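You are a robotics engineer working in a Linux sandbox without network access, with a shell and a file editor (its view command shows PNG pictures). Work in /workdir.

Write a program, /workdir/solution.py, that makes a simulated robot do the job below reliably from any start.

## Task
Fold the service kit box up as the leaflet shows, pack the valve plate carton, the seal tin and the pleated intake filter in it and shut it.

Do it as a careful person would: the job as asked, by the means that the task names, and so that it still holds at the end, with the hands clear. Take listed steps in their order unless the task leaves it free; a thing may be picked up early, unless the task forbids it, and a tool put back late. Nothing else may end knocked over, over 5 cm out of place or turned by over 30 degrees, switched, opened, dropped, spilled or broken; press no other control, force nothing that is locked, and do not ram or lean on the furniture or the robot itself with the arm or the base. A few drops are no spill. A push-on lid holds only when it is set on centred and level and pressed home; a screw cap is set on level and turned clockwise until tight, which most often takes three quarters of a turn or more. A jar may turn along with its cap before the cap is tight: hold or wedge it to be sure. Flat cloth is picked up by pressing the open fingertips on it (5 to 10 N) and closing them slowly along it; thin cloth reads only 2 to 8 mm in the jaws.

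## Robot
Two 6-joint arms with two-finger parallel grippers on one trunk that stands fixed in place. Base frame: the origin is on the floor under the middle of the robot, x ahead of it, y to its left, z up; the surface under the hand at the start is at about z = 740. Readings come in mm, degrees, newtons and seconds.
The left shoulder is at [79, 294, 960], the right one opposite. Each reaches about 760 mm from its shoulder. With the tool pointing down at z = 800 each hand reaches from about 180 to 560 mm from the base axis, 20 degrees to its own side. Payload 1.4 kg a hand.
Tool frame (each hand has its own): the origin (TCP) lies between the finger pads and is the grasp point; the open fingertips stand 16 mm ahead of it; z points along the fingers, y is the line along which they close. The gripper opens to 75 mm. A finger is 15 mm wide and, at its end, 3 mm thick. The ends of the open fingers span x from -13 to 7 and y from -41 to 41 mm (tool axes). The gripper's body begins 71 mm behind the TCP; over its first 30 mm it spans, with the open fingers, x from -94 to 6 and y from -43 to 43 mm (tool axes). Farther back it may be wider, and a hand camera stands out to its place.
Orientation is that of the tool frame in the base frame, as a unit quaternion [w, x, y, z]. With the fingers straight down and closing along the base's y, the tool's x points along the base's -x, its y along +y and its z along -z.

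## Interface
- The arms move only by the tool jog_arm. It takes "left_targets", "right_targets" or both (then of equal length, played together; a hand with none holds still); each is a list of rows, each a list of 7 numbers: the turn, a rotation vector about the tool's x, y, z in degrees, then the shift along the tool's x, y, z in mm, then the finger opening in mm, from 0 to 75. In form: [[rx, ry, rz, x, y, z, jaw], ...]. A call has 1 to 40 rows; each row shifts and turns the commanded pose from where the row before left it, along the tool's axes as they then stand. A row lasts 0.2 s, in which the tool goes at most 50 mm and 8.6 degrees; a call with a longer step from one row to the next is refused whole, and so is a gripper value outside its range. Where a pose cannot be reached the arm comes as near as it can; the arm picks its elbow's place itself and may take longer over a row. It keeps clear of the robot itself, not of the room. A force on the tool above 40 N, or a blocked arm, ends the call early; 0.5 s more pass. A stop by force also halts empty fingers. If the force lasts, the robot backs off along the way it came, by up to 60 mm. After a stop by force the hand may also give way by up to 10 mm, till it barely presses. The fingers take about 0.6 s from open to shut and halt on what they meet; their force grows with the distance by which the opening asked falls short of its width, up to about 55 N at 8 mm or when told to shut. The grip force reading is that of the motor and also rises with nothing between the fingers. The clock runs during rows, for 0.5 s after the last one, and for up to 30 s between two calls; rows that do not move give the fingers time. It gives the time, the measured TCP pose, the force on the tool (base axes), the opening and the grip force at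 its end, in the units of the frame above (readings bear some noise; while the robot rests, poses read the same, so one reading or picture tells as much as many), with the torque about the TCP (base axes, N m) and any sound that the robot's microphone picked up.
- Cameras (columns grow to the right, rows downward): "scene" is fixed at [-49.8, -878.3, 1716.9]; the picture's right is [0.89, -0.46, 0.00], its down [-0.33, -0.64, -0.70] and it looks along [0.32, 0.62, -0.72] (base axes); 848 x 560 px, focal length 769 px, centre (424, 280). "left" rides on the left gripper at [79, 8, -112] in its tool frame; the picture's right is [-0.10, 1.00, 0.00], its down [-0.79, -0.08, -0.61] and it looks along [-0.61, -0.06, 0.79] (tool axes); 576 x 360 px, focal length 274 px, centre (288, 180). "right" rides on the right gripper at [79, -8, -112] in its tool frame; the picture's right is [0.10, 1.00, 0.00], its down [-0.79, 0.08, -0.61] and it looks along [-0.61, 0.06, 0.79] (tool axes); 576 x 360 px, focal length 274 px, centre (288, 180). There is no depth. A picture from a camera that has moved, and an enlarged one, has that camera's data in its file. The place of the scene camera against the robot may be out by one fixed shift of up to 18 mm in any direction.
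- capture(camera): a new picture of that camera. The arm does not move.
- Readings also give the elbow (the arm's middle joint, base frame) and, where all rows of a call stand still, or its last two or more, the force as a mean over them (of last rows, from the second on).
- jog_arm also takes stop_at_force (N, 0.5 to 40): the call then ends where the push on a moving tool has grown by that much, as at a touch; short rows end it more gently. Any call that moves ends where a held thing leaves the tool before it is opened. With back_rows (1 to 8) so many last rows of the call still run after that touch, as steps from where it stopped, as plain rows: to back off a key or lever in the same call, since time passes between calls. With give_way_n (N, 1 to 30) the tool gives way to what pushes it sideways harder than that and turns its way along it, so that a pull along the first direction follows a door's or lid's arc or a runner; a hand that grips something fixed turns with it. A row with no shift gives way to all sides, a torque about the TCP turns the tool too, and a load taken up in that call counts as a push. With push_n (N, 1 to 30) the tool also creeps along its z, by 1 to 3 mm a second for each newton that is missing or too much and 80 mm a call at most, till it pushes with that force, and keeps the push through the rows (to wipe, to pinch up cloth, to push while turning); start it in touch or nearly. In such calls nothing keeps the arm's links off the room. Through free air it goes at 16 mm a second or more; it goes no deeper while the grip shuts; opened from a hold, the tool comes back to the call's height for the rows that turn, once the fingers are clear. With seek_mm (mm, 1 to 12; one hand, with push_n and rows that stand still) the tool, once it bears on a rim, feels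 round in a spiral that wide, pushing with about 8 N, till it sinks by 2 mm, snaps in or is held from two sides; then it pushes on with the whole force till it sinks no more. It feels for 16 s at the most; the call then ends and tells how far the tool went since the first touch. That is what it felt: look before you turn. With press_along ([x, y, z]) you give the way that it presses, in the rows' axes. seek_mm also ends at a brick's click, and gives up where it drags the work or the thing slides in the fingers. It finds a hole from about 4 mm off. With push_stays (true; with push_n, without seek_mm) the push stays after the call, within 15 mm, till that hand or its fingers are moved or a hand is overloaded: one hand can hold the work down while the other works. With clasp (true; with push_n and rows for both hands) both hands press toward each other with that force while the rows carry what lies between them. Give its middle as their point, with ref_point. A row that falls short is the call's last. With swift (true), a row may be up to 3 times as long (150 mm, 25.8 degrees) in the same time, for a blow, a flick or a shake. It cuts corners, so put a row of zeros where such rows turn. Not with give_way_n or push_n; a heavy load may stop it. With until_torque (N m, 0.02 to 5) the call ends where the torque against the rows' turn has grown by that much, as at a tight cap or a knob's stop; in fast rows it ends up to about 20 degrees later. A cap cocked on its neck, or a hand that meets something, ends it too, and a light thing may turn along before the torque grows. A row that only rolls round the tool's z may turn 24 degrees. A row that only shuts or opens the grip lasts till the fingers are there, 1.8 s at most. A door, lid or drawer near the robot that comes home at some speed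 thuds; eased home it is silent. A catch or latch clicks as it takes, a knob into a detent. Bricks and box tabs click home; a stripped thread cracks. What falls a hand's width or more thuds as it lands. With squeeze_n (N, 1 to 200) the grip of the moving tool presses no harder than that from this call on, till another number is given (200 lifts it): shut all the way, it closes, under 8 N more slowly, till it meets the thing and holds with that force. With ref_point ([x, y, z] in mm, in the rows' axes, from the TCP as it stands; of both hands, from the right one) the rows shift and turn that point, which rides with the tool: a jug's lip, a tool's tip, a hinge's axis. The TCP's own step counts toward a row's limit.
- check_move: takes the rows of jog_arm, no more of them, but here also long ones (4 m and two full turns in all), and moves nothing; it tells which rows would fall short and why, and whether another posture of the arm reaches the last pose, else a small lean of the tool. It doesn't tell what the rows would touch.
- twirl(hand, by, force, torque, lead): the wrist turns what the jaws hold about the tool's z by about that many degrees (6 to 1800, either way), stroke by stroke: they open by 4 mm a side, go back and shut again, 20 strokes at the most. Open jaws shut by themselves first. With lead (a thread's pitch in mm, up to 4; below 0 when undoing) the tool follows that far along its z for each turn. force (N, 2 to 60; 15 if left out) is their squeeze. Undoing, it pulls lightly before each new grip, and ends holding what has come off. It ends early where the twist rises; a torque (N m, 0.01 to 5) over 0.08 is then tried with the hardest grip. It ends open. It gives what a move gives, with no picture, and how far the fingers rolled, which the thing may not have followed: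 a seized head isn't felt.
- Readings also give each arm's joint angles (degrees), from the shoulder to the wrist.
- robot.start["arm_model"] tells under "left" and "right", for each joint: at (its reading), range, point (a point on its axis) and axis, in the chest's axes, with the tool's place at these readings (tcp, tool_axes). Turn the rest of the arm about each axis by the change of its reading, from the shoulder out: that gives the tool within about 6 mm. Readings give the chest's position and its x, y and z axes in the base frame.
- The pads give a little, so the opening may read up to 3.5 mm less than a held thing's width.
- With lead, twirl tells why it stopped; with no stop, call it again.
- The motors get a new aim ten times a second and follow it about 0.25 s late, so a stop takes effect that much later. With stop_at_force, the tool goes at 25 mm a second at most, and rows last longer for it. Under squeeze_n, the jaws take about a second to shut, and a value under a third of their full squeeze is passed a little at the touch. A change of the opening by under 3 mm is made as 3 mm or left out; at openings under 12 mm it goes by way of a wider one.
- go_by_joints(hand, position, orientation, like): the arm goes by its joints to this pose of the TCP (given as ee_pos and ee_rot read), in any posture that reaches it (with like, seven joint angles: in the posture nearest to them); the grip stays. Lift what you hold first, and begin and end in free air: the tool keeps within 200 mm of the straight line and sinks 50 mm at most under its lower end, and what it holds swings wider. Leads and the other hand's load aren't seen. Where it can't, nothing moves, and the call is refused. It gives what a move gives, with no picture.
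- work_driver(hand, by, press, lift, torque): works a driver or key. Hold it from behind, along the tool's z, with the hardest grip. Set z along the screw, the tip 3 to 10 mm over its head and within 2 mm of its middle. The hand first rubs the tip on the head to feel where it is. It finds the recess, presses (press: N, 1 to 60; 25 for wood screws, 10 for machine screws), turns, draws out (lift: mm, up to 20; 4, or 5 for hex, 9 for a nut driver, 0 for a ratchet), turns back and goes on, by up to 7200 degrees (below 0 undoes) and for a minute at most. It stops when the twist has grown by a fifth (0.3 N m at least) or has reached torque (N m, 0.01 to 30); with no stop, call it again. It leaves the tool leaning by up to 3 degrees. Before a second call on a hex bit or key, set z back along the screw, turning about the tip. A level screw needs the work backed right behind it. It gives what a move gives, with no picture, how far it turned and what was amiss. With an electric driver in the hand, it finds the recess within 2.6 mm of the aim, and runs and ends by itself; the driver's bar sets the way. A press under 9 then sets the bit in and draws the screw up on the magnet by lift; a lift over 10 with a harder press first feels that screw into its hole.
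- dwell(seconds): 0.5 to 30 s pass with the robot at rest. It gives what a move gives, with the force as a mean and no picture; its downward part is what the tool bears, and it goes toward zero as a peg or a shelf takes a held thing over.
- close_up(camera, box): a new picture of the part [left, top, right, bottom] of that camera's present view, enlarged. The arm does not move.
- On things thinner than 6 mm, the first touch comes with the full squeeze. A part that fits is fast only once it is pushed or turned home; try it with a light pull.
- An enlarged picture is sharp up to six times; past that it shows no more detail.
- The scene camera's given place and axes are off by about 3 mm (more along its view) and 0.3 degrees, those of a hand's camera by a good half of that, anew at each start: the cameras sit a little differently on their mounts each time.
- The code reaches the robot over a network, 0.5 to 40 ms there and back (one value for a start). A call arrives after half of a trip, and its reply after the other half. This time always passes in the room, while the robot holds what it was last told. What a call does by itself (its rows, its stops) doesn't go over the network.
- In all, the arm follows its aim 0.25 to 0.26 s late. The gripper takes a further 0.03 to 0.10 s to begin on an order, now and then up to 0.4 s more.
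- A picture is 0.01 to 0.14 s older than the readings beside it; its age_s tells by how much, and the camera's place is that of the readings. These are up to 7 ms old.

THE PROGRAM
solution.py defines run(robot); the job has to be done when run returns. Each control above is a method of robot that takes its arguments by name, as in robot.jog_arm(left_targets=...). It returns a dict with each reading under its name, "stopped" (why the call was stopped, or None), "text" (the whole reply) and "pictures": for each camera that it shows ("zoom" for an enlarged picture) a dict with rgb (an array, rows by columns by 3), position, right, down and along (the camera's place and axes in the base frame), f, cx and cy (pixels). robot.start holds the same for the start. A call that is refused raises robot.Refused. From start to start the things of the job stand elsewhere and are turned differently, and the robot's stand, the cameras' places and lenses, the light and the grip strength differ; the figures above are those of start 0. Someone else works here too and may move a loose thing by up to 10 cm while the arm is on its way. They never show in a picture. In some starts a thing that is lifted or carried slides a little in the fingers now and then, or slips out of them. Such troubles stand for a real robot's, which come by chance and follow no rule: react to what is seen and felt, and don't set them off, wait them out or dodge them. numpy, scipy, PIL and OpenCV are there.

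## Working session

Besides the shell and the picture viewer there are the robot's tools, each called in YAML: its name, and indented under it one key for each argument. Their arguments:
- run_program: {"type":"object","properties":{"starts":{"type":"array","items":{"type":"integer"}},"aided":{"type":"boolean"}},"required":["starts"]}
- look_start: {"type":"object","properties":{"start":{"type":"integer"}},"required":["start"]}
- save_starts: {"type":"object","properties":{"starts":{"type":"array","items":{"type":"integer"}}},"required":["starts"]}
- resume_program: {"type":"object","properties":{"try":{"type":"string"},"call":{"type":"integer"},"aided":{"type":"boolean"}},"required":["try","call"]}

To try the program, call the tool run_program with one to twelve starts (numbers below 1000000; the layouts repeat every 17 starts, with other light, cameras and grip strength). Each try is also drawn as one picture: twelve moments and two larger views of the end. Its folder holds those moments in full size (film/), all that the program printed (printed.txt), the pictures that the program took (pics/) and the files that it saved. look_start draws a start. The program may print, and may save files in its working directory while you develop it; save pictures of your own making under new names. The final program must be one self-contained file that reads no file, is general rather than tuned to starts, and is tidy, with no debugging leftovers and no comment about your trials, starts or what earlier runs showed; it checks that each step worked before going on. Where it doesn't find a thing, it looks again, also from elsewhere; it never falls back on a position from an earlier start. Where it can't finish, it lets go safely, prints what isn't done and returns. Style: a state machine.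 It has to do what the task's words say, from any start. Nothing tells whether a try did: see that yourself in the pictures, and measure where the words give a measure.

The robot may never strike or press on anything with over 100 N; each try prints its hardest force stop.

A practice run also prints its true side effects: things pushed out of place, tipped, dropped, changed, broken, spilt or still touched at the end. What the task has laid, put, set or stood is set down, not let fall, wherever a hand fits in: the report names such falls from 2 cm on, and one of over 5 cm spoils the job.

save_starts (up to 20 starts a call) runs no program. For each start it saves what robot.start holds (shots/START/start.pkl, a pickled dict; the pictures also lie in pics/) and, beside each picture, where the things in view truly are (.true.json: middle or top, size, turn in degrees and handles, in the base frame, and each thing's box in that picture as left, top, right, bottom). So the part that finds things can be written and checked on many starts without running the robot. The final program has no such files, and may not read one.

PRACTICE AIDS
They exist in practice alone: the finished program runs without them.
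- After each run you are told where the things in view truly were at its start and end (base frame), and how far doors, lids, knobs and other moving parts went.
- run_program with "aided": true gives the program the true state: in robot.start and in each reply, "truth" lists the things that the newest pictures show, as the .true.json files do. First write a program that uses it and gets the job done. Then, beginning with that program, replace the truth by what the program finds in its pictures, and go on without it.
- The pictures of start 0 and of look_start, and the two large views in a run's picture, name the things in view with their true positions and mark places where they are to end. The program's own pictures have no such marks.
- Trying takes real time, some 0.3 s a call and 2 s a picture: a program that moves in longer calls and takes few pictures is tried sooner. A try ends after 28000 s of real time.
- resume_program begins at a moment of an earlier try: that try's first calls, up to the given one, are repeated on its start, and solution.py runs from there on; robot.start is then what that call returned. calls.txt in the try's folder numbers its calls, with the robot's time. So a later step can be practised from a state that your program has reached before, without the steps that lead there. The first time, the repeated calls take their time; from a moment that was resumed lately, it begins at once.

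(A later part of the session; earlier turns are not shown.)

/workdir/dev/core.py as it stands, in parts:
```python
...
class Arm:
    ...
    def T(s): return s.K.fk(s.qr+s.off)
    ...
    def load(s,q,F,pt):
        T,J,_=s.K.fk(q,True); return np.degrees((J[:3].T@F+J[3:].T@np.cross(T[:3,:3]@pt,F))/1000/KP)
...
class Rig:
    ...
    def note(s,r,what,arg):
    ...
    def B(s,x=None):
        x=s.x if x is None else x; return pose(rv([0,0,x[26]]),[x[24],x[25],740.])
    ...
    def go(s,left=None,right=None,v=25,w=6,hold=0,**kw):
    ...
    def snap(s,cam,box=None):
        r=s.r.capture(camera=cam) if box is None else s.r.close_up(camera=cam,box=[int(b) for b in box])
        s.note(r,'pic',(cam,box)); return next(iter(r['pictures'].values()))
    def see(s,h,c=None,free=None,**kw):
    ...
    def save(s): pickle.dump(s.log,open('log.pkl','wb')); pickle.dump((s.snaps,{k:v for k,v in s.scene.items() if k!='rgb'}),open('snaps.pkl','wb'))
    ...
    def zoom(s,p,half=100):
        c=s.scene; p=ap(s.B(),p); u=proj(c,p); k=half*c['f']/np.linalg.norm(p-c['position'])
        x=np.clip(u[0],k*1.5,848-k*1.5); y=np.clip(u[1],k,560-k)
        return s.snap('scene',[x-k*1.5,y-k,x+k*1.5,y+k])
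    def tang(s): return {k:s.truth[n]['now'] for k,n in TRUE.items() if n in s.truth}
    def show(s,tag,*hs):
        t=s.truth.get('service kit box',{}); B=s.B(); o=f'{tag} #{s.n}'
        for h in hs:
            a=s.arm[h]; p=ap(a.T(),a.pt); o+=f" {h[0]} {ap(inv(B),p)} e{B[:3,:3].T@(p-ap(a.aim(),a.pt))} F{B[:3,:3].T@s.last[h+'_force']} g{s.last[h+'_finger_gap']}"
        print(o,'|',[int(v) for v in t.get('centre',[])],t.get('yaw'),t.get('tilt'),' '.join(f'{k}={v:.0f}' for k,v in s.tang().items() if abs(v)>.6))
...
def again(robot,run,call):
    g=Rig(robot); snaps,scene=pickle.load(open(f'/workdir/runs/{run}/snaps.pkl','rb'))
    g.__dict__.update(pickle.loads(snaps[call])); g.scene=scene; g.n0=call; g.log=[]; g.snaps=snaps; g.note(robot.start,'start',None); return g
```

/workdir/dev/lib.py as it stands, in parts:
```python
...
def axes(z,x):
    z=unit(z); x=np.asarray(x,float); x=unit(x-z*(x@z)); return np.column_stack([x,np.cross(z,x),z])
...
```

resume_program:
  try: "021_start6"
  call: 30
  aided: true

```text
start 6: the program ran to its end; ended at 69 s after 8 calls; force stops 0; side effects: none; picture: runs/022_start6/film.png
truly, at the start (base frame, mm): service kit box middle [384.0, -87.0, 741.0], turned 168.0 degrees; valve plate carton middle [414.0, -471.0, 749.0], turned 103.0 degrees; service kit box inside top [383.0, -89.0, 743.0], turned 168.0 degrees; seal tin middle [338.0, 272.0, 750.0], turned 96.0 degrees; pleated intake filter middle [457.0, 211.0, 751.0], turned 125.0 degrees; service kit box lid middle [345.0, -270.0, 741.0], turned to 0.0 degrees (shut 90.0, open 0.0); service kit box back wall middle [364.0, -181.0, 741.0], turned to -0.0 degrees (shut 90.0, open 0.0); service kit box right front ear middle [295.0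, 31.0, 741.0], turned to -0.0 degrees (shut 90.0, open 0.0); service kit box right lid wing middle [247.0, -252.0, 741.0], turned to 0.0 degrees (shut 90.0, open 0.0); service kit box right back ear middle [256.0, -158.0, 741.0], turned to 0.0 degrees (shut 90.0, open 0.0); service kit box inner wall middle [414.0, 60.0, 741.0], turned to 0.0 degrees (shut 90.0, open 0.0); service kit box wall top middle [409.0, 33.0, 741.0], turned to -0.0 degrees (shut 90.0, open 0.0); service kit box lid flap middle [328.0, -354.0, 741.0], turned to 0.0 degrees (shut 90.0, open 0.0); service kit box left lid wing middle [443.0, -293.0, 741.0], turned to 0.0 degrees (shut 90.0, open 0.0); service kit box front wall middle [403.0, 7.0, 741.0], turned to -0.0 degrees (shut 90.0, open 0.0); service kit box left back ear middle [472.0, -203.0, 741.0], turned to 0.0 degrees (shut 90.0, open 0.0)
truly, at the end (base frame, mm): service kit box middle [351.0, -85.0, 742.0], turned 172.0 degrees; valve plate carton middle [414.0, -471.0, 749.0], turned 103.0 degrees; service kit box inside top [351.0, -87.0, 743.0], turned 172.0 degrees; seal tin middle [338.0, 272.0, 750.0], turned 96.0 degrees; pleated intake filter middle [457.0, 211.0, 751.0], turned 125.0 degrees; service kit box left side middle [458.0, -99.0, 753.0], turned to 27.7 degrees (shut 90.0, open 0.0); service kit box left front ear middle [471.0, -3.0, 753.0], turned to 0.0 degrees (shut 90.0, open 0.0); service kit box left back ear middle [445.0, -194.0, 753.0], turned to 0.0 degrees (shut 90.0, open 0.0); service kit box wall top middle [368.0, 37.0, 742.0], turned to -0.0 degrees (shut 90.0, open 0.0); service kit box inner wall middle [372.0, 64.0, 742.0], turned to -0.0 degrees (shut 90.0, open 0.0); service kit box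 front wall middle [364.0, 10.0, 742.0], turned to 0.1 degrees (shut 90.0, open 0.0); service kit box back wall middle [339.0, -180.0, 742.0], turned to -0.0 degrees (shut 90.0, open 0.0); service kit box right front ear middle [255.0, 26.0, 742.0], turned to 0.1 degrees (shut 90.0, open 0.0); service kit box left lid wing middle [425.0, -286.0, 742.0], turned to 0.1 degrees (shut 90.0, open 0.0); service kit box right side middle [242.0, -70.0, 742.0], turned to 0.1 degrees (shut 90.0, open 0.0); service kit box lid middle [327.0, -270.0, 742.0], turned to 0.0 degrees (shut 90.0, open 0.0)
truly, parts that move: service kit box lid turns from 90 (shut) to 0 (open) degrees: 0 at the start, -0.1 to 0 on the way, 0 at the end; service kit box back wall turns from 90 (shut) to 0 (open) degrees: -0 at the start, -0 to 0.1 on the way, -0 at the end; service kit box right front ear turns from 90 (shut) to 0 (open) degrees: -0 at the start, -0 to 0.2 on the way, 0.1 at the end; service kit box right lid wing turns from 90 (shut) to 0 (open) degrees: 0 at the start, 0 to 0 on the way, 0 at the end; service kit box right back ear turns from 90 (shut) to 0 (open) degrees: 0 at the start, 0 to 0.1 on the way, 0.1 at the end; service kit box inner wall turns from 90 (shut) to 0 (open) degrees: 0 at the start, 0 to 0 on the way, -0 at the end; service kit box wall top turns from 90 (shut) to 0 (open) degrees: -0 at the start, -0 to -0 on the way, -0 at the end; service kit box lid flap turns from 90 (shut) to 0 (open) degrees: 0 at the start, 0 to 0 on the way, 0 at the end
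by 31 [-144.6   -1.9   12.4] F [ 2.  -0.2  1.4] {'side-': 30.5} [380.0, -88.0, 741.0] 169.0 0
30 32 [-130.5    1.6    9.6] F [-9.5 -7.8 -3.4] {'side-': 30.5} [380.0, -88.0, 741.0] 169.0 0
45 33 [-122.9    1.6   18.3] F [-8.9 -6.3 -3.5] {'side-': 30.5} [373.0, -87.0, 742.0] 170.0 0
60 34 [-113.7   -0.    27.1] F [-9.3 -6.7 -2.3] {'side-': 30.6} [364.0, -86.0, 741.0] 171.0 0
75 35 [-102.3   -0.4   33.2] F [-7.8 -5.9 -2.3] {'side-': 30.4} [353.0, -85.0, 742.0] 172.0 0
90 36 [-88.2   2.1  33.1] F [-7.1 -6.3 -2.6] {'side-': 30.3} [351.0, -85.0, 742.0] 172.0 0
back 37 [-145.4   -2.3   16.2] F [9.9 7.9 1.7] {'side-': 27.7} [351.0, -85.0, 742.0] 172.0 0
TEXT ['left hand out of reach, approached as far as the arm can: row 9 (row 9: the arm would meet the other arm; short by 19.0 mm and 0.0 degrees)']
STOP None
```

```bash
cd /workdir
cat > solution.py <<'E'
import sys; sys.path.insert(0,'/workdir/dev')
from core import *
def run(robot):
    g=again(robot,'022_start6',37)
    try: main(g)
    except RuntimeError: pass
    g.save()
def main(g):
    W=g.way; h='right'; go=lambda ws,**k:g.go(**{h:ws},**k)
    zl,xl=[0,0,-1],[0,1,0]; S=-1; t=g.truth['service kit box'];g.x[24:]=[*t['centre'][:2],t['yaw']]
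    sg=np.sign(axes(zl,xl)[0,1])*S; OUT=[0,sg*37.5,16]
    def tips(tag,least=0):
        a=g.arm[h]; p=ap(inv(g.B())@a.T(),OUT); t=g.truth['service kit box']
        print(tag,g.n,p,'F',g.B()[:3,:3].T@g.last[h+'_force'],{k:v for k,v in g.tang().items() if abs(v)>.6},t['centre'],t['yaw'],t.get('tilt'))
        if g.tang()['side-']<least: raise RuntimeError
    def V(x,z,jaw=75): return W([S*x,35,z+4],zl,xl,jaw=jaw,pt=OUT)
    go([V(145,8)],hold=1)
    zh,xh=[0,.5,-.866],[.8,.6,0]
    g.go(left=[W([40,-150,150],zh,xh,jaw=75),W([30,-60,30],zh,xh,jaw=75)],v=45,w=8,hold=1); g.see('left')
    g.go(left=[W([30,-60,15],zh,xh,jaw=0)],hold=2)
    g.go(left=[W([30,-60,5],zh,xh,F=[0,0,-15])],v=8,hold=1); g.show('hold','left')
    g.zoom([0,0,20],150)
    def A(th,over=16):
        t=np.radians(th); return V(86.5+48.5*np.cos(t)+2,48.5*np.sin(t)-over*np.clip((150-th)/40,0,1))
    for top in (90,120,150,170):
        for th in range(30,top+1,30):
            go([A(th-20),A(th-10),A(th)] if th>30 else A(th),v=8); tips(th,th-25)
        if top==170: go(A(170),v=5); tips(170)
        go([A(t) for t in range(top,30,-15)]+[V(145,10)],hold=1); tips('back')
E
```

```text
(no output)
```

resume_program:
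  try: "022_start6"
  call: 37
  aided: true

```text
start 6: the program ran to its end; ended at 85 s after 14 calls; force stops 0; side effects: kit box is still touched; kit box left side is still touched; picture: runs/023_start6/film.png
truly, at the start (base frame, mm): service kit box middle [384.0, -87.0, 741.0], turned 168.0 degrees; valve plate carton middle [414.0, -471.0, 749.0], turned 103.0 degrees; service kit box inside top [383.0, -89.0, 743.0], turned 168.0 degrees; seal tin middle [338.0, 272.0, 750.0], turned 96.0 degrees; pleated intake filter middle [457.0, 211.0, 751.0], turned 125.0 degrees; service kit box lid middle [345.0, -270.0, 741.0], turned to 0.0 degrees (shut 90.0, open 0.0); service kit box back wall middle [364.0, -181.0, 741.0], turned to -0.0 degrees (shut 90.0, open 0.0); service kit box right front ear middle [295.0, 31.0, 741.0], turned to -0.0 degrees (shut 90.0, open 0.0); service kit box right lid wing middle [247.0, -252.0, 741.0], turned to 0.0 degrees (shut 90.0, open 0.0); service kit box right back ear middle [256.0, -158.0, 741.0], turned to 0.0 degrees (shut 90.0, open 0.0); service kit box inner wall middle [414.0, 60.0, 741.0], turned to 0.0 degrees (shut 90.0, open 0.0); service kit box wall top middle [409.0, 33.0, 741.0], turned to -0.0 degrees (shut 90.0, open 0.0); service kit box lid flap middle [328.0, -354.0, 741.0], turned to 0.0 degrees (shut 90.0, open 0.0); service kit box left lid wing middle [443.0, -293.0, 741.0], turned to 0.0 degrees (shut 90.0, open 0.0); service kit box front wall middle [403.0, 7.0, 741.0], turned to -0.0 degrees (shut 90.0, open 0.0); service kit box left back ear middle [472.0, -203.0, 741.0], turned to 0.0 degrees (shut 90.0, open 0.0)
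truly, at the end (base frame, mm): service kit box middle [351.0, -85.0, 743.0], turned 172.0 degrees; valve plate carton middle [414.0, -471.0, 749.0], turned 103.0 degrees; service kit box inside top [351.0, -87.0, 744.0], turned 172.0 degrees; seal tin middle [338.0, 272.0, 750.0], turned 96.0 degrees; service kit box front wall middle [364.0, 10.0, 742.0], turned to 1.6 degrees (shut 90.0, open 0.0); service kit box left side middle [435.0, -96.0, 767.0], turned to 94.5 degrees (shut 90.0, open 0.0); service kit box wall top middle [368.0, 37.0, 742.0], turned to -0.0 degrees (shut 90.0, open 0.0); service kit box left back ear middle [422.0, -191.0, 768.0], turned to 0.0 degrees (shut 90.0, open 0.0); service kit box inner wall middle [372.0, 64.0, 742.0], turned to -0.0 degrees (shut 90.0, open 0.0); service kit box right front ear middle [255.0, 26.0, 742.0], turned to 1.4 degrees (shut 90.0, open 0.0); service kit box back wall middle [338.0, -180.0, 744.0], turned to -1.1 degrees (shut 90.0, open 0.0); service kit box right side middle [242.0, -70.0, 743.0], turned to 0.1 degrees (shut 90.0, open 0.0); service kit box left front ear middle [448.0, 0.0, 765.0], turned to -0.1 degrees (shut 90.0, open 0.0); service kit box lid middle [326.0, -270.0, 744.0], turned to -0.3 degrees (shut 90.0, open 0.0); service kit box left lid wing middle [425.0, -286.0, 744.0], turned to 0.1 degrees (shut 90.0, open 0.0); service kit box right back ear middle [229.0, -165.0, 745.0], turned to 0.1 degrees (shut 90.0, open 0.0)
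truly, parts that move: service kit box lid turns from 90 (shut) to 0 (open) degrees: 0 at the start, -0.3 to 0.1 on the way, -0.3 at the end; service kit box back wall turns from 90 (shut) to 0 (open) degrees: -0 at the start, -1.1 to 0.1 on the way, -1.1 at the end; service kit box right front ear turns from 90 (shut) to 0 (open) degrees: -0 at the start, -0 to 1.8 on the way, 1.4 at the end; service kit box right lid wing turns from 90 (shut) to 0 (open) degrees: 0 at the start, 0 to 0 on the way, 0 at the end; service kit box right back ear turns from 90 (shut) to 0 (open) degrees: 0 at the start, 0 to 0.1 on the way, 0.1 at the end; service kit box inner wall turns from 90 (shut) to 0 (open) degrees: 0 at the start, 0 to 0 on the way, -0 at the end; service kit box wall top turns from 90 (shut) to 0 (open) degrees: -0 at the start, -0 to -0 on the way, -0 at the end; service kit box lid flap turns from 90 (shut) to 0 (open) degrees: 0 at the start, 0 to 0 on the way, 0 at the end
see left 40 62 0.21 B [350.8 -84.9 172.1] jump [-0.2 -0.6 -0.4 -3.6 -3.9  0.1] {}
hold #42 l [ 33.3 -67.    1.1] e[ 3.3 -7.  -3.9] F[ 1.  -1.6 20.9] g0.0 | [351, -85, 742] 172.0 0 side-=24
30 44 [-134.    36.7   10.7] F [-7.6 -3.6 -1.7] {'side-': 27.6} [351.0, -85.0, 742.0] 172.0 0
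60 45 [-121.7   35.2   28.4] F [-9.2 -4.7 -3.4] {'front': 1.9, 'back': -0.8, 'side-': 49.8, 'fear+': 1.7} [351.0, -85.0, 744.0] 172.0 2
90 46 [-105.1   33.7   38.3] F [-10.1  -4.   -3.3] {'front': 2.1, 'back': -0.8, 'side-': 72.9, 'fear+': 1.8, 'fear-': -0.8} [351.0, -85.0, 744.0] 172.0 2
back 47 [-146.4   34.    16. ] F [8.1 5.4 1.9] {'front': 1.7, 'back': -0.8, 'side-': 35.3, 'fear+': 1.5} [351.0, -85.0, 742.0] 172.0 1
30 48 [-130.4   36.7   11. ] F [-7.5 -3.4 -3. ] {'front': 1.1, 'side-': 35.4, 'fear+': 1.4} [351.0, -85.0, 742.0] 172.0 0
60 49 [-119.2   35.2   28.3] F [-9.1 -4.7 -2.7] {'front': 1.5, 'back': -1.1, 'side-': 53.3, 'fear+': 1.4} [351.0, -85.0, 743.0] 172.0 1
90 50 [-104.1   34.    36.6] F [-8.8 -3.4 -2.7] {'front': 1.6, 'back': -1.1, 'side-': 74.1, 'fear+': 1.4} [351.0, -85.0, 743.0] 172.0 1
120 51 [-87.4  33.4  38. ] F [-9.9 -3.  -2.2] {'front': 1.6, 'back': -1.1, 'side-': 94.5, 'fear+': 1.4} [351.0, -85.0, 743.0] 172.0 1
```

```bash
cd /workdir; python - <<'E'
s=open('solution.py').read()
s=s.replace("again(robot,'022_start6',37)","again(robot,'023_start6',51)")
i=s.index("    def V(x,z")
s=s[:i]+'''    def V(x,z,F=(0,0,0)): return W([S*x,35,z+4],zl,xl,jaw=75,pt=OUT,F=F)
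    def A(th,over=16,f=2.5):
        t=np.radians(th); o=over*np.clip((130-th)/30,0,1); r=np.interp(th,[90,120],[48.5,36]); return V(86.5+r*np.cos(t)+2,max(r*np.sin(t)-o,6),[-S*f*np.sin(t),0,f*min(0,np.cos(t))])
    go([A(t,f=0) for t in range(90,30,-15)]+[V(145,10)],hold=1); tips('back')
    for top in (120,150,175):
        go(A(30,f=0))
        for th in list(range(60,top,30))+[top]:
            go([A(th-20),A(th-10),A(th)],v=8,hold=1); tips(th,th-30)
        g.zoom([-60,0,20],70)
        go([A(t,f=0) for t in range(top,30,-15)]+[V(145,10)],hold=1); tips('back')
    g.note(g.r.dwell(seconds=20),'dwell',5); tips('wait')
'''
open('solution.py','w').write(s)
E
```

```text
(no output)
```

resume_program:
  try: "023_start6"
  call: 51
  aided: true

```text
start 6: the program ran to its end; ended at 103 s after 12 calls; force stops 0; side effects: kit box is still touched; kit box left side is still touched; picture: runs/024_start6/film.png
truly, at the start (base frame, mm): service kit box middle [384.0, -87.0, 741.0], turned 168.0 degrees; valve plate carton middle [414.0, -471.0, 749.0], turned 103.0 degrees; service kit box inside top [383.0, -89.0, 743.0], turned 168.0 degrees; seal tin middle [338.0, 272.0, 750.0], turned 96.0 degrees; pleated intake filter middle [457.0, 211.0, 751.0], turned 125.0 degrees; service kit box lid middle [345.0, -270.0, 741.0], turned to 0.0 degrees (shut 90.0, open 0.0); service kit box back wall middle [364.0, -181.0, 741.0], turned to -0.0 degrees (shut 90.0, open 0.0); service kit box right front ear middle [295.0, 31.0, 741.0], turned to -0.0 degrees (shut 90.0, open 0.0); service kit box right lid wing middle [247.0, -252.0, 741.0], turned to 0.0 degrees (shut 90.0, open 0.0); service kit box right back ear middle [256.0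, -158.0, 741.0], turned to 0.0 degrees (shut 90.0, open 0.0); service kit box inner wall middle [414.0, 60.0, 741.0], turned to 0.0 degrees (shut 90.0, open 0.0); service kit box wall top middle [409.0, 33.0, 741.0], turned to -0.0 degrees (shut 90.0, open 0.0); service kit box lid flap middle [328.0, -354.0, 741.0], turned to 0.0 degrees (shut 90.0, open 0.0); service kit box left lid wing middle [443.0, -293.0, 741.0], turned to 0.0 degrees (shut 90.0, open 0.0); service kit box front wall middle [403.0, 7.0, 741.0], turned to -0.0 degrees (shut 90.0, open 0.0); service kit box left back ear middle [472.0, -203.0, 741.0], turned to 0.0 degrees (shut 90.0, open 0.0)
truly, at the end (base frame, mm): service kit box middle [350.0, -86.0, 741.0], turned 172.0 degrees; valve plate carton middle [414.0, -471.0, 749.0], turned 103.0 degrees; service kit box inside top [350.0, -88.0, 743.0], turned 172.0 degrees; seal tin middle [338.0, 272.0, 750.0], turned 96.0 degrees; pleated intake filter middle [457.0, 211.0, 751.0], turned 125.0 degrees; service kit box front wall middle [364.0, 9.0, 742.0], turned to 1.1 degrees (shut 90.0, open 0.0); service kit box left side middle [432.0, -98.0, 765.0], turned to 99.3 degrees (shut 90.0, open 0.0); service kit box wall top middle [368.0, 36.0, 742.0], turned to -0.0 degrees (shut 90.0, open 0.0); service kit box left back ear middle [418.0, -192.0, 765.0], turned to 0.0 degrees (shut 90.0, open 0.0); service kit box back wall middle [336.0, -181.0, 742.0], turned to -0.0 degrees (shut 90.0, open 0.0); service kit box inner wall middle [372.0, 63.0, 743.0], turned to -0.0 degrees (shut 90.0, open 0.0); service kit box right front ear middle [255.0, 27.0, 742.0], turned to 1.4 degrees (shut 90.0, open 0.0); service kit box right side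 middle [241.0, -70.0, 742.0], turned to 0.1 degrees (shut 90.0, open 0.0); service kit box left front ear middle [446.0, -2.0, 765.0], turned to 0.1 degrees (shut 90.0, open 0.0); service kit box lid middle [323.0, -270.0, 742.0], turned to 0.0 degrees (shut 90.0, open 0.0); service kit box left lid wing middle [421.0, -288.0, 742.0], turned to 0.1 degrees (shut 90.0, open 0.0)
truly, parts that move: service kit box lid turns from 90 (shut) to 0 (open) degrees: 0 at the start, -0.3 to 0.1 on the way, 0 at the end; service kit box back wall turns from 90 (shut) to 0 (open) degrees: -0 at the start, -1.1 to -0 on the way, -0 at the end; service kit box right front ear turns from 90 (shut) to 0 (open) degrees: -0 at the start, -0 to 2.3 on the way, 1.4 at the end; service kit box right lid wing turns from 90 (shut) to 0 (open) degrees: 0 at the start, 0 to 0 on the way, 0 at the end; service kit box right back ear turns from 90 (shut) to 0 (open) degrees: 0 at the start, 0 to 0.1 on the way, 0.1 at the end; service kit box inner wall turns from 90 (shut) to 0 (open) degrees: 0 at the start, 0 to 0 on the way, -0 at the end; service kit box wall top turns from 90 (shut) to 0 (open) degrees: -0 at the start, -0 to -0 on the way, -0 at the end; service kit box lid flap turns from 90 (shut) to 0 (open) degrees: 0 at the start, 0 to 0 on the way, 0 at the end
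back 52 [-146.7   33.7   15.7] F [8.1 4.8 0.8] {'front': 1.6, 'back': -0.7, 'side-': 45.7, 'fear+': 1.5, 'fear-': 0.7} [351.0, -85.0, 742.0] 172.0 1
60 54 [-103.2   37.5   24.7] F [-6.4 -3.4 -3. ] {'front': 1.0, 'back': -0.8, 'side-': 71.8, 'fear+': 1.4, 'fear-': 0.7} [351.0, -85.0, 742.0] 172.0 1
90 55 [-89.7  35.7  30. ] F [-10.7  -3.3  -3.4] {'front': 2.5, 'back': -0.9, 'side-': 89.3, 'fear+': 2.3} [351.0, -85.0, 744.0] 172.0 2
120 56 [-86.9  35.1  29.5] F [-11.1  -2.3  -3.6] {'front': 2.3, 'back': -1.0, 'side-': 93.9, 'fear+': 2.1} [351.0, -85.0, 744.0] 172.0 2
back 58 [-146.8   32.4   16.4] F [8.4 5.5 1.2] {'front': 1.7, 'back': -0.8, 'side-': 49.9, 'fear+': 1.5, 'fear-': 1.0} [351.0, -86.0, 742.0] 172.0 1
60 60 [-103.2   38.5   23.7] F [-8.8 -4.6 -3.8] {'front': 1.0, 'back': -0.9, 'side-': 70.6, 'fear+': 1.4, 'fear-': 1.0} [351.0, -86.0, 742.0] 172.0 1
90 61 [-88.9  36.7  30. ] F [-10.3  -3.6  -4. ] {'front': 2.5, 'back': -0.9, 'side-': 89.4, 'fear+': 2.3, 'fear-': 0.7} [351.0, -86.0, 744.0] 172.0 2
120 62 [-86.3  36.3  28.7] F [-10.7  -1.4  -2.8] {'front': 2.3, 'back': -1.0, 'side-': 93.8, 'fear+': 2.0} [350.0, -86.0, 744.0] 172.0 2
150 63 [-83.5  36.7  24.3] F [-10.6  -1.1  -0.1] {'front': 1.1, 'side-': 99.3, 'fear+': 1.4} [350.0, -86.0, 741.0] 172.0 0
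```

```bash
cd /workdir; python - <<'E'
s=open('solution.py').read()
s=s.replace("again(robot,'023_start6',51)","again(robot,'024_start6',63)")
i=s.index("    go([A(t,f=0) for t in range(90")
s=s[:i]+'''    a=g.arm[h]
    for f in (5,8,11,14):
        go(V(75,28,[-S*f,0,-f/4]),hold=2); tips(f); print('  lag',a.qc-a.qr)
    g.zoom([-60,0,20],70); g.snap(h)
    go([V(90,30),V(145,10)],v=8,hold=1); tips('back')
'''
open('solution.py','w').write(s)
E
```

```text
(no output)
```

resume_program:
  try: "024_start6"
  call: 63
  aided: true

```text
start 6: the program ran to its end; ended at 110 s after 7 calls; force stops 0; side effects: kit box is still touched; kit box front is still touched; picture: runs/025_start6/film.png
truly, at the start (base frame, mm): service kit box middle [384.0, -87.0, 741.0], turned 168.0 degrees; valve plate carton middle [414.0, -471.0, 749.0], turned 103.0 degrees; service kit box inside top [383.0, -89.0, 743.0], turned 168.0 degrees; seal tin middle [338.0, 272.0, 750.0], turned 96.0 degrees; pleated intake filter middle [457.0, 211.0, 751.0], turned 125.0 degrees; service kit box lid middle [345.0, -270.0, 741.0], turned to 0.0 degrees (shut 90.0, open 0.0); service kit box back wall middle [364.0, -181.0, 741.0], turned to -0.0 degrees (shut 90.0, open 0.0); service kit box right front ear middle [295.0, 31.0, 741.0], turned to -0.0 degrees (shut 90.0, open 0.0); service kit box right lid wing middle [247.0, -252.0, 741.0], turned to 0.0 degrees (shut 90.0, open 0.0); service kit box right back ear middle [256.0, -158.0, 741.0], turned to 0.0 degrees (shut 90.0, open 0.0); service kit box inner wall middle [414.0, 60.0, 741.0], turned to 0.0 degrees (shut 90.0, open 0.0); service kit box wall top middle [409.0, 33.0, 741.0], turned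 to -0.0 degrees (shut 90.0, open 0.0); service kit box lid flap middle [328.0, -354.0, 741.0], turned to 0.0 degrees (shut 90.0, open 0.0); service kit box left lid wing middle [443.0, -293.0, 741.0], turned to 0.0 degrees (shut 90.0, open 0.0); service kit box front wall middle [403.0, 7.0, 741.0], turned to -0.0 degrees (shut 90.0, open 0.0); service kit box left back ear middle [472.0, -203.0, 741.0], turned to 0.0 degrees (shut 90.0, open 0.0)
truly, at the end (base frame, mm): service kit box middle [344.0, -89.0, 742.0], turned 168.0 degrees; valve plate carton middle [414.0, -471.0, 749.0], turned 103.0 degrees; service kit box inside top [343.0, -91.0, 743.0], turned 168.0 degrees; service kit box left side middle [434.0, -108.0, 765.0], turned to 75.4 degrees (shut 90.0, open 0.0); service kit box front wall middle [363.0, 5.0, 742.0], turned to 0.5 degrees (shut 90.0, open 0.0); service kit box wall top middle [369.0, 32.0, 742.0], turned to 0.0 degrees (shut 90.0, open 0.0); service kit box left back ear middle [415.0, -201.0, 765.0], turned to -0.9 degrees (shut 90.0, open 0.0); service kit box inner wall middle [374.0, 58.0, 742.0], turned to -0.0 degrees (shut 90.0, open 0.0); service kit box right front ear middle [255.0, 29.0, 742.0], turned to 1.3 degrees (shut 90.0, open 0.0); service kit box right side middle [235.0, -66.0, 742.0], turned to 0.1 degrees (shut 90.0, open 0.0); service kit box left front ear middle [455.0, -12.0, 764.0], turned to -1.0 degrees (shut 90.0, open 0.0); service kit box back wall middle [324.0, -183.0, 742.0], turned to -0.4 degrees (shut 90.0, open 0.0); service kit box left lid wing middle [403.0, -295.0, 742.0], turned to 0.1 degrees (shut 90.0, open 0.0); service kit box right back ear middle [216.0, -160.0, 742.0], turned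 to 0.2 degrees (shut 90.0, open 0.0); service kit box lid middle [306.0, -271.0, 742.0], turned to 0.0 degrees (shut 90.0, open 0.0); service kit box right lid wing middle [207.0, -254.0, 742.0], turned to 0.0 degrees (shut 90.0, open 0.0)
truly, parts that move: service kit box lid turns from 90 (shut) to 0 (open) degrees: 0 at the start, -0.5 to 0.1 on the way, 0 at the end; service kit box back wall turns from 90 (shut) to 0 (open) degrees: -0 at the start, -1.3 to -0 on the way, -0.4 at the end; service kit box right front ear turns from 90 (shut) to 0 (open) degrees: -0 at the start, -0 to 2.3 on the way, 1.3 at the end; service kit box right lid wing turns from 90 (shut) to 0 (open) degrees: 0 at the start, 0 to 0 on the way, 0 at the end; service kit box right back ear turns from 90 (shut) to 0 (open) degrees: 0 at the start, 0 to 0.2 on the way, 0.2 at the end; service kit box inner wall turns from 90 (shut) to 0 (open) degrees: 0 at the start, 0 to 0 on the way, -0 at the end; service kit box wall top turns from 90 (shut) to 0 (open) degrees: -0 at the start, -0 to -0 on the way, 0 at the end; service kit box lid flap turns from 90 (shut) to 0 (open) degrees: 0 at the start, 0 to 0 on the way, 0 at the end
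5 64 [-79.5  38.9  29.9] F [-1.8  3.8 -0.2] {'front': 2.0, 'back': -1.3, 'side-': 103.1, 'fear+': 1.9} [347.0, -87.0, 744.0] 170.0 2
  lag [ 0.9  1.6 -0.2  7.  -5.6  0.7]
8 65 [-62.7  41.4  25.8] F [-4.8  1.1  1.2] {'side-': 134.2, 'fear+': 1.3, 'fear-': -0.8} [345.0, -88.0, 741.0] 169.0 0
  lag [ 1.2  1.8  0.7  7.2 -5.2  1.6]
11 66 [-59.1  41.9  26.3] F [-5.6  3.5  3.7] {'side-': 135.7, 'fear+': 1.3, 'fear-': -2.2, 'bear-': -2.1} [345.0, -88.0, 741.0] 169.0 0
  lag [ 1.6  2.2  1.8  9.4 -7.1  2.3]
14 67 [-54.7  42.4  26.1] F [-7.2  1.8  4.7] {'side-': 138.4, 'fear+': 1.3, 'fear-': -7.3, 'bear-': -7.3} [344.0, -89.0, 741.0] 168.0 0
  lag [ 1.9  2.7  2.5 11.9 -8.9  2.6]
back 70 [-144.2   30.3   15.4] F [8.9 5.  1.1] {'side-': 75.4, 'fear+': 1.3, 'fear-': -1.0, 'bear-': -0.9} [344.0, -89.0, 742.0] 168.0 0
```

```bash
cd /workdir
python - <<'E'
s=open('solution.py').read()
s=s.replace("again(robot,'024_start6',63)","again(robot,'025_start6',65)")
i=s.index("    a=g.arm[h]\n    for f")
s=s[:i]+'''    for T in (15,30,60):
        go([V(90,28),V(75,28,[-S*5,0,-1]),V(72,28,[-S*8,0,-2])] if T>15 else V(72,28,[-S*8,0,-2]),v=8,hold=2); tips('in')
        for i in range(T//15): g.note(g.r.dwell(seconds=15),'dwell',5)
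        tips('held')
        go([V(90,30),V(130,25)],v=8,hold=1); tips('back')
        g.note(g.r.dwell(seconds=10),'dwell',5); tips('waited')
'''
open('solution.py','w').write(s)
E
```

```text
(no output)
```

resume_program:
  try: "025_start6"
  call: 65
  aided: true

```text
start 6: the program ran to its end; ended at 260 s after 16 calls; force stops 0; side effects: kit box is still touched; kit box front is still touched; picture: runs/026_start6/film.png
truly, at the start (base frame, mm): service kit box middle [384.0, -87.0, 741.0], turned 168.0 degrees; valve plate carton middle [414.0, -471.0, 749.0], turned 103.0 degrees; service kit box inside top [383.0, -89.0, 743.0], turned 168.0 degrees; seal tin middle [338.0, 272.0, 750.0], turned 96.0 degrees; pleated intake filter middle [457.0, 211.0, 751.0], turned 125.0 degrees; service kit box lid middle [345.0, -270.0, 741.0], turned to 0.0 degrees (shut 90.0, open 0.0); service kit box back wall middle [364.0, -181.0, 741.0], turned to -0.0 degrees (shut 90.0, open 0.0); service kit box right front ear middle [295.0, 31.0, 741.0], turned to -0.0 degrees (shut 90.0, open 0.0); service kit box right lid wing middle [247.0, -252.0, 741.0], turned to 0.0 degrees (shut 90.0, open 0.0); service kit box right back ear middle [256.0, -158.0, 741.0], turned to 0.0 degrees (shut 90.0, open 0.0); service kit box inner wall middle [414.0, 60.0, 741.0], turned to 0.0 degrees (shut 90.0, open 0.0); service kit box wall top middle [409.0, 33.0, 741.0], turned to -0.0 degrees (shut 90.0, open 0.0); service kit box lid flap middle [328.0, -354.0, 741.0], turned to 0.0 degrees (shut 90.0, open 0.0); service kit box left lid wing middle [443.0, -293.0, 741.0], turned to 0.0 degrees (shut 90.0, open 0.0); service kit box front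 wall middle [403.0, 7.0, 741.0], turned to -0.0 degrees (shut 90.0, open 0.0); service kit box left back ear middle [472.0, -203.0, 741.0], turned to 0.0 degrees (shut 90.0, open 0.0)
truly, at the end (base frame, mm): service kit box middle [336.0, -90.0, 742.0], turned 164.0 degrees; valve plate carton middle [414.0, -471.0, 749.0], turned 103.0 degrees; service kit box inside top [336.0, -92.0, 743.0], turned 164.0 degrees; seal tin middle [338.0, 272.0, 750.0], turned 96.0 degrees; service kit box left side middle [423.0, -115.0, 766.0], turned to 81.2 degrees (shut 90.0, open 0.0); service kit box front wall middle [362.0, 2.0, 742.0], turned to 0.2 degrees (shut 90.0, open 0.0); service kit box wall top middle [369.0, 28.0, 742.0], turned to -0.0 degrees (shut 90.0, open 0.0); service kit box left back ear middle [398.0, -206.0, 765.0], turned to -1.3 degrees (shut 90.0, open 0.0); service kit box inner wall middle [377.0, 54.0, 742.0], turned to -0.0 degrees (shut 90.0, open 0.0); service kit box right front ear middle [256.0, 34.0, 742.0], turned to 1.1 degrees (shut 90.0, open 0.0); service kit box right side middle [229.0, -60.0, 742.0], turned to 0.1 degrees (shut 90.0, open 0.0); service kit box left front ear middle [450.0, -21.0, 765.0], turned to -1.3 degrees (shut 90.0, open 0.0); service kit box back wall middle [310.0, -182.0, 742.0], turned to -0.2 degrees (shut 90.0, open 0.0); service kit box left lid wing middle [381.0, -299.0, 742.0], turned to 0.1 degrees (shut 90.0, open 0.0); service kit box lid middle [285.0, -269.0, 742.0], turned to 0.0 degrees (shut 90.0, open 0.0); service kit box lid flap middle [262.0, -352.0, 742.0], turned to 0.0 degrees (shut 90.0, open 0.0)
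truly, parts that move: service kit box lid turns from 90 (shut) to 0 (open) degrees: 0 at the start, -0.3 to 0.1 on the way, 0 at the end; service kit box back wall turns from 90 (shut) to 0 (open) degrees: -0 at the start, -1.3 to -0 on the way, -0.2 at the end; service kit box right front ear turns from 90 (shut) to 0 (open) degrees: -0 at the start, -0 to 1.9 on the way, 1.1 at the end; service kit box right lid wing turns from 90 (shut) to 0 (open) degrees: 0 at the start, 0 to 0 on the way, 0 at the end; service kit box right back ear turns from 90 (shut) to 0 (open) degrees: 0 at the start, 0 to 0.2 on the way, 0.1 at the end; service kit box inner wall turns from 90 (shut) to 0 (open) degrees: 0 at the start, 0 to 0 on the way, -0 at the end; service kit box wall top turns from 90 (shut) to 0 (open) degrees: -0 at the start, -0 to -0 on the way, -0 at the end; service kit box lid flap turns from 90 (shut) to 0 (open) degrees: 0 at the start, 0 to 0 on the way, 0 at the end
in 66 [-63.5  37.8  29.9] F [-11.3  -4.    0. ] {'side-': 135.6, 'fear+': 1.3, 'fear-': -2.2, 'bear-': -2.2} [345.0, -89.0, 741.0] 169.0 0
held 67 [-61.2  38.8  29.6] F [-9.5 -3.5 -0.4] {'side-': 136.5, 'fear+': 1.3, 'fear-': -4.1, 'bear-': -4.1} [343.0, -89.0, 741.0] 168.0 0
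back 68 [-129.4   31.2   29.2] F [7.5 5.3 1.6] {'side-': 81.2, 'fear+': 1.3, 'fear-': -1.2, 'bear-': -1.2} [343.0, -89.0, 742.0] 168.0 0
waited 69 [-130.2   31.6   29.2] F [5.6 3.3 1.1] {'side-': 81.2, 'fear+': 1.3, 'fear-': -1.2, 'bear-': -1.2} [343.0, -89.0, 742.0] 168.0 0
in 70 [-61.5  36.7  29.1] F [-7.8 -0.3 -0.1] {'side-': 135.8, 'fear+': 1.3, 'fear-': -2.6, 'bear-': -2.5} [343.0, -89.0, 741.0] 168.0 0
held 72 [-57.3  38.6  29.8] F [-6.8  0.5  0.2] {'side-': 136.4, 'fear+': 1.2, 'fear-': -3.9, 'bear-': -3.9} [341.0, -89.0, 741.0] 167.0 0
back 73 [-130.2   32.5   29. ] F [6.8 5.6 1.5] {'side-': 81.2, 'fear+': 1.2, 'fear-': -1.2, 'bear-': -1.2} [341.0, -89.0, 742.0] 167.0 0
waited 74 [-130.9   32.8   29.1] F [5.6 4.6 1.3] {'side-': 81.2, 'fear+': 1.2, 'fear-': -1.1, 'bear-': -1.2} [341.0, -89.0, 742.0] 167.0 0
in 75 [-60.1  37.9  27.7] F [-8.9 -2.2 -1.4] {'side-': 135.1, 'fear+': 1.2, 'fear-': -1.6, 'bear-': -1.6} [340.0, -89.0, 741.0] 166.0 0
held 79 [-53.5  41.5  29.6] F [-6.5 -1.5 -0.5] {'side-': 135.4, 'fear+': 1.1, 'fear-': -2.2, 'bear-': -2.2} [336.0, -90.0, 741.0] 164.0 0
back 80 [-128.3   31.4   29.2] F [6.6 5.3 1.5] {'side-': 81.2, 'fear+': 1.1, 'fear-': -1.3, 'bear-': -1.3} [336.0, -90.0, 742.0] 164.0 0
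waited 81 [-129.5   31.4   29.3] F [5.8 4.9 0.9] {'side-': 81.2, 'fear+': 1.1, 'fear-': -1.3, 'bear-': -1.3} [336.0, -90.0, 742.0] 164.0 0
```

```bash
cd /workdir
python - <<'E'
import json,glob
for s in range(17):
    T={}
    for f in glob.glob(f'shots/{s}/pics/*.true.json'):
        d=json.load(open(f)); d=d if isinstance(d,list) else d.get('things',d)
        for t in d: T[t['name']]=t
    o=f'{s:2d} '
    for n in ('service kit box','valve plate carton','seal tin','pleated intake filter','box leaflet'):
        t=T.get(n); o+=f"{n.split()[-1]:7s}"+(f"{t['centre'][0]:4.0f},{t['centre'][1]:5.0f},{t.get('yaw',0):5.0f}  " if t and 'centre' in t else '  -               ')
    print(o)
E
python - <<'E'
import sys; sys.path.insert(0,'/workdir/dev')
from core import *
st=pickle.load(open('/workdir/shots/6/start.pkl','rb'))
K=Kin(st,'right'); print(K.lim, K.q0, st['arm_model']['right']['range'])
for s in range(17):
    st=pickle.load(open(f'/workdir/shots/{s}/start.pkl','rb')); print(s,st['chest position'],np.array(st['chest axes'])[0],st['left_ee_pos'],st['right_ee_pos'], Kin(st,'right').P[0])
E
```

```text
 0 box     354,   42,  173  carton  424, -407,  165  tin      -               filter  465,  257,  -92  leaflet  -               
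 1 box     353,  -59,  165  carton  449, -418,  100  tin     325,  203,  -12  filter  482,  158,  -19  leaflet  -               
 2 box     328,   17, -162  carton  322, -381,   70  tin     227,  267,   28  filter  412,  248,   58  leaflet  -               
 3 box     418,   14, -178  carton  608, -255,  -49  tin     483,  266,   86  filter  422,  343,   15  leaflet  -               
 4 box     529,   46, -164  carton  410, -447,  -93  tin     461,  317,  -37  filter  580,  330,  173  leaflet  -               
 5 box     403,   43,  177  carton  317, -491,  -99  tin     386,  296,  155  filter  474,  399,  150  leaflet  -               
 6 box     384,  -87,  168  carton  414, -471,  103  tin     338,  272,   96  filter  457,  211,  125  leaflet  -               
 7 box     354,   -6,  158  carton  268, -383, -140  tin     272,  253,   45  filter  493,  283,  -54  leaflet  -               
 8 box     467,  -16,  166  carton  529, -448,  149  tin     359,  323, -147  filter  512,  214,  -92  leaflet  -               
 9 box     318,   -4,  164  carton  433, -431,  -84  tin     223,  225,  145  filter  423,  209,  -81  leaflet  -               
10 box     280, -128, -179  carton  223, -487,  178  tin     355,  180,  101  filter  445,  178, -106  leaflet  -               
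11 box     397, -147,  -31  carton  313, -492, -112  tin     488,  253, -161  filter  261,  148,  -36  leaflet  -               
12 box     389,   83,  180  carton  466, -392, -173  tin     345,  322,   12  filter  435,  335,  116  leaflet  -               
13 box     315,  -67,   -6  carton  510, -363,   -6  tin     539,  183,  -40  filter  357,  286,  142  leaflet  -               
14 box     420,  -27, -153  carton  523, -523,  -40  tin     357,  250,  -17  filter  434,  339,  108  leaflet  -               
15 box     455,   34,  154  carton  340, -411, -173  tin     300,  337, -147  filter  535,  376,  -46  leaflet  -               
16 box     459,  -34, -178  carton  540, -422,   66  tin     525,  221,   13  filter  608,  147,   64  leaflet  -               
[[-148.  173.]
 [ -88.  118.]
 [   2.  175.]
 [ -88.   88.]
 [   2.  178.]
 [-118.  118.]] [14.2 10.9 90.  79.3 89.5 13.9] [[-148.0, 173.0], [-88.0, 118.0], [0.0, 0.0], [2.0, 175.0], [-88.0, 88.0], [2.0, 178.0], [-118.0, 118.0]]
0 [-0.0, -0.0, 960.1] [ 1. -0.  0.] [345.2, 191.6, 969.8] [318.6, -98.1, 950.3] [  60.  -300.   919.2]
1 [0.2, -0.1, 960.0] [ 1. -0.  0.] [264.7, 60.1, 1007.5] [353.0, -173.5, 950.3] [  60.2 -300.1  919.1]
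2 [0.2, -0.2, 960.1] [ 1. -0.  0.] [327.7, 221.5, 949.7] [255.8, -86.6, 999.0] [  60.2 -300.2  919.2]
3 [0.1, -0.1, 960.1] [ 1. -0.  0.] [293.4, 158.3, 1006.3] [257.7, -78.7, 989.5] [  60.1 -300.1  919.2]
4 [-0.1, 0.1, 960.0] [ 1. -0.  0.] [245.0, 485.0, 1013.5] [310.8, -118.9, 950.6] [  59.9 -299.9  919.1]
5 [-0.1, 0.1, 960.2] [ 1. -0.  0.] [339.4, 198.7, 969.4] [325.5, -71.5, 949.6] [  59.9 -299.9  919.3]
6 [-0.0, -0.0, 959.9] [ 1. -0.  0.] [310.5, 120.7, 988.9] [326.7, -220.1, 992.0] [  60. -300.  919.]
7 [-0.0, -0.1, 959.9] [ 1. -0.  0.] [303.6, 136.2, 993.1] [261.6, -75.7, 992.9] [  60.  -300.1  919. ]
8 [-0.0, 0.0, 960.0] [ 1. -0.  0.] [382.0, 201.9, 951.4] [258.7, -76.5, 995.5] [  60.  -300.   919.1]
9 [0.0, -0.2, 960.0] [ 1. -0.  0.] [300.0, 145.8, 1001.8] [312.7, -111.8, 951.3] [  60.  -300.2  919.1]
10 [0.1, -0.1, 960.0] [ 1. -0.  0.] [270.5, 38.6, 951.5] [286.7, -270.8, 949.5] [  60.1 -300.1  919.1]
11 [0.2, -0.1, 960.0] [ 1. -0.  0.] [325.4, 82.8, 951.3] [365.0, -237.4, 950.9] [  60.2 -300.1  919.1]
12 [0.0, -0.0, 960.1] [ 1. -0.  0.] [335.1, 210.6, 950.0] [320.5, -88.6, 950.1] [  60.  -300.   919.2]
13 [-0.0, -0.1, 960.1] [ 1. -0.  0.] [318.2, 93.5, 952.2] [360.6, -158.7, 950.8] [  60.  -300.1  919.2]
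14 [0.2, 0.2, 960.0] [ 1. -0.  0.] [254.2, 93.4, 999.2] [308.6, -125.1, 974.6] [  60.2 -299.8  919.1]
15 [0.0, -0.2, 959.9] [1. 0. 0.] [312.4, 241.4, 986.6] [266.2, -53.0, 951.4] [  60.  -300.2  919. ]
16 [-0.2, 0.0, 960.0] [ 1. -0.  0.] [306.1, 131.7, 949.9] [308.0, -130.0, 992.8] [  59.8 -300.   919.1]
```

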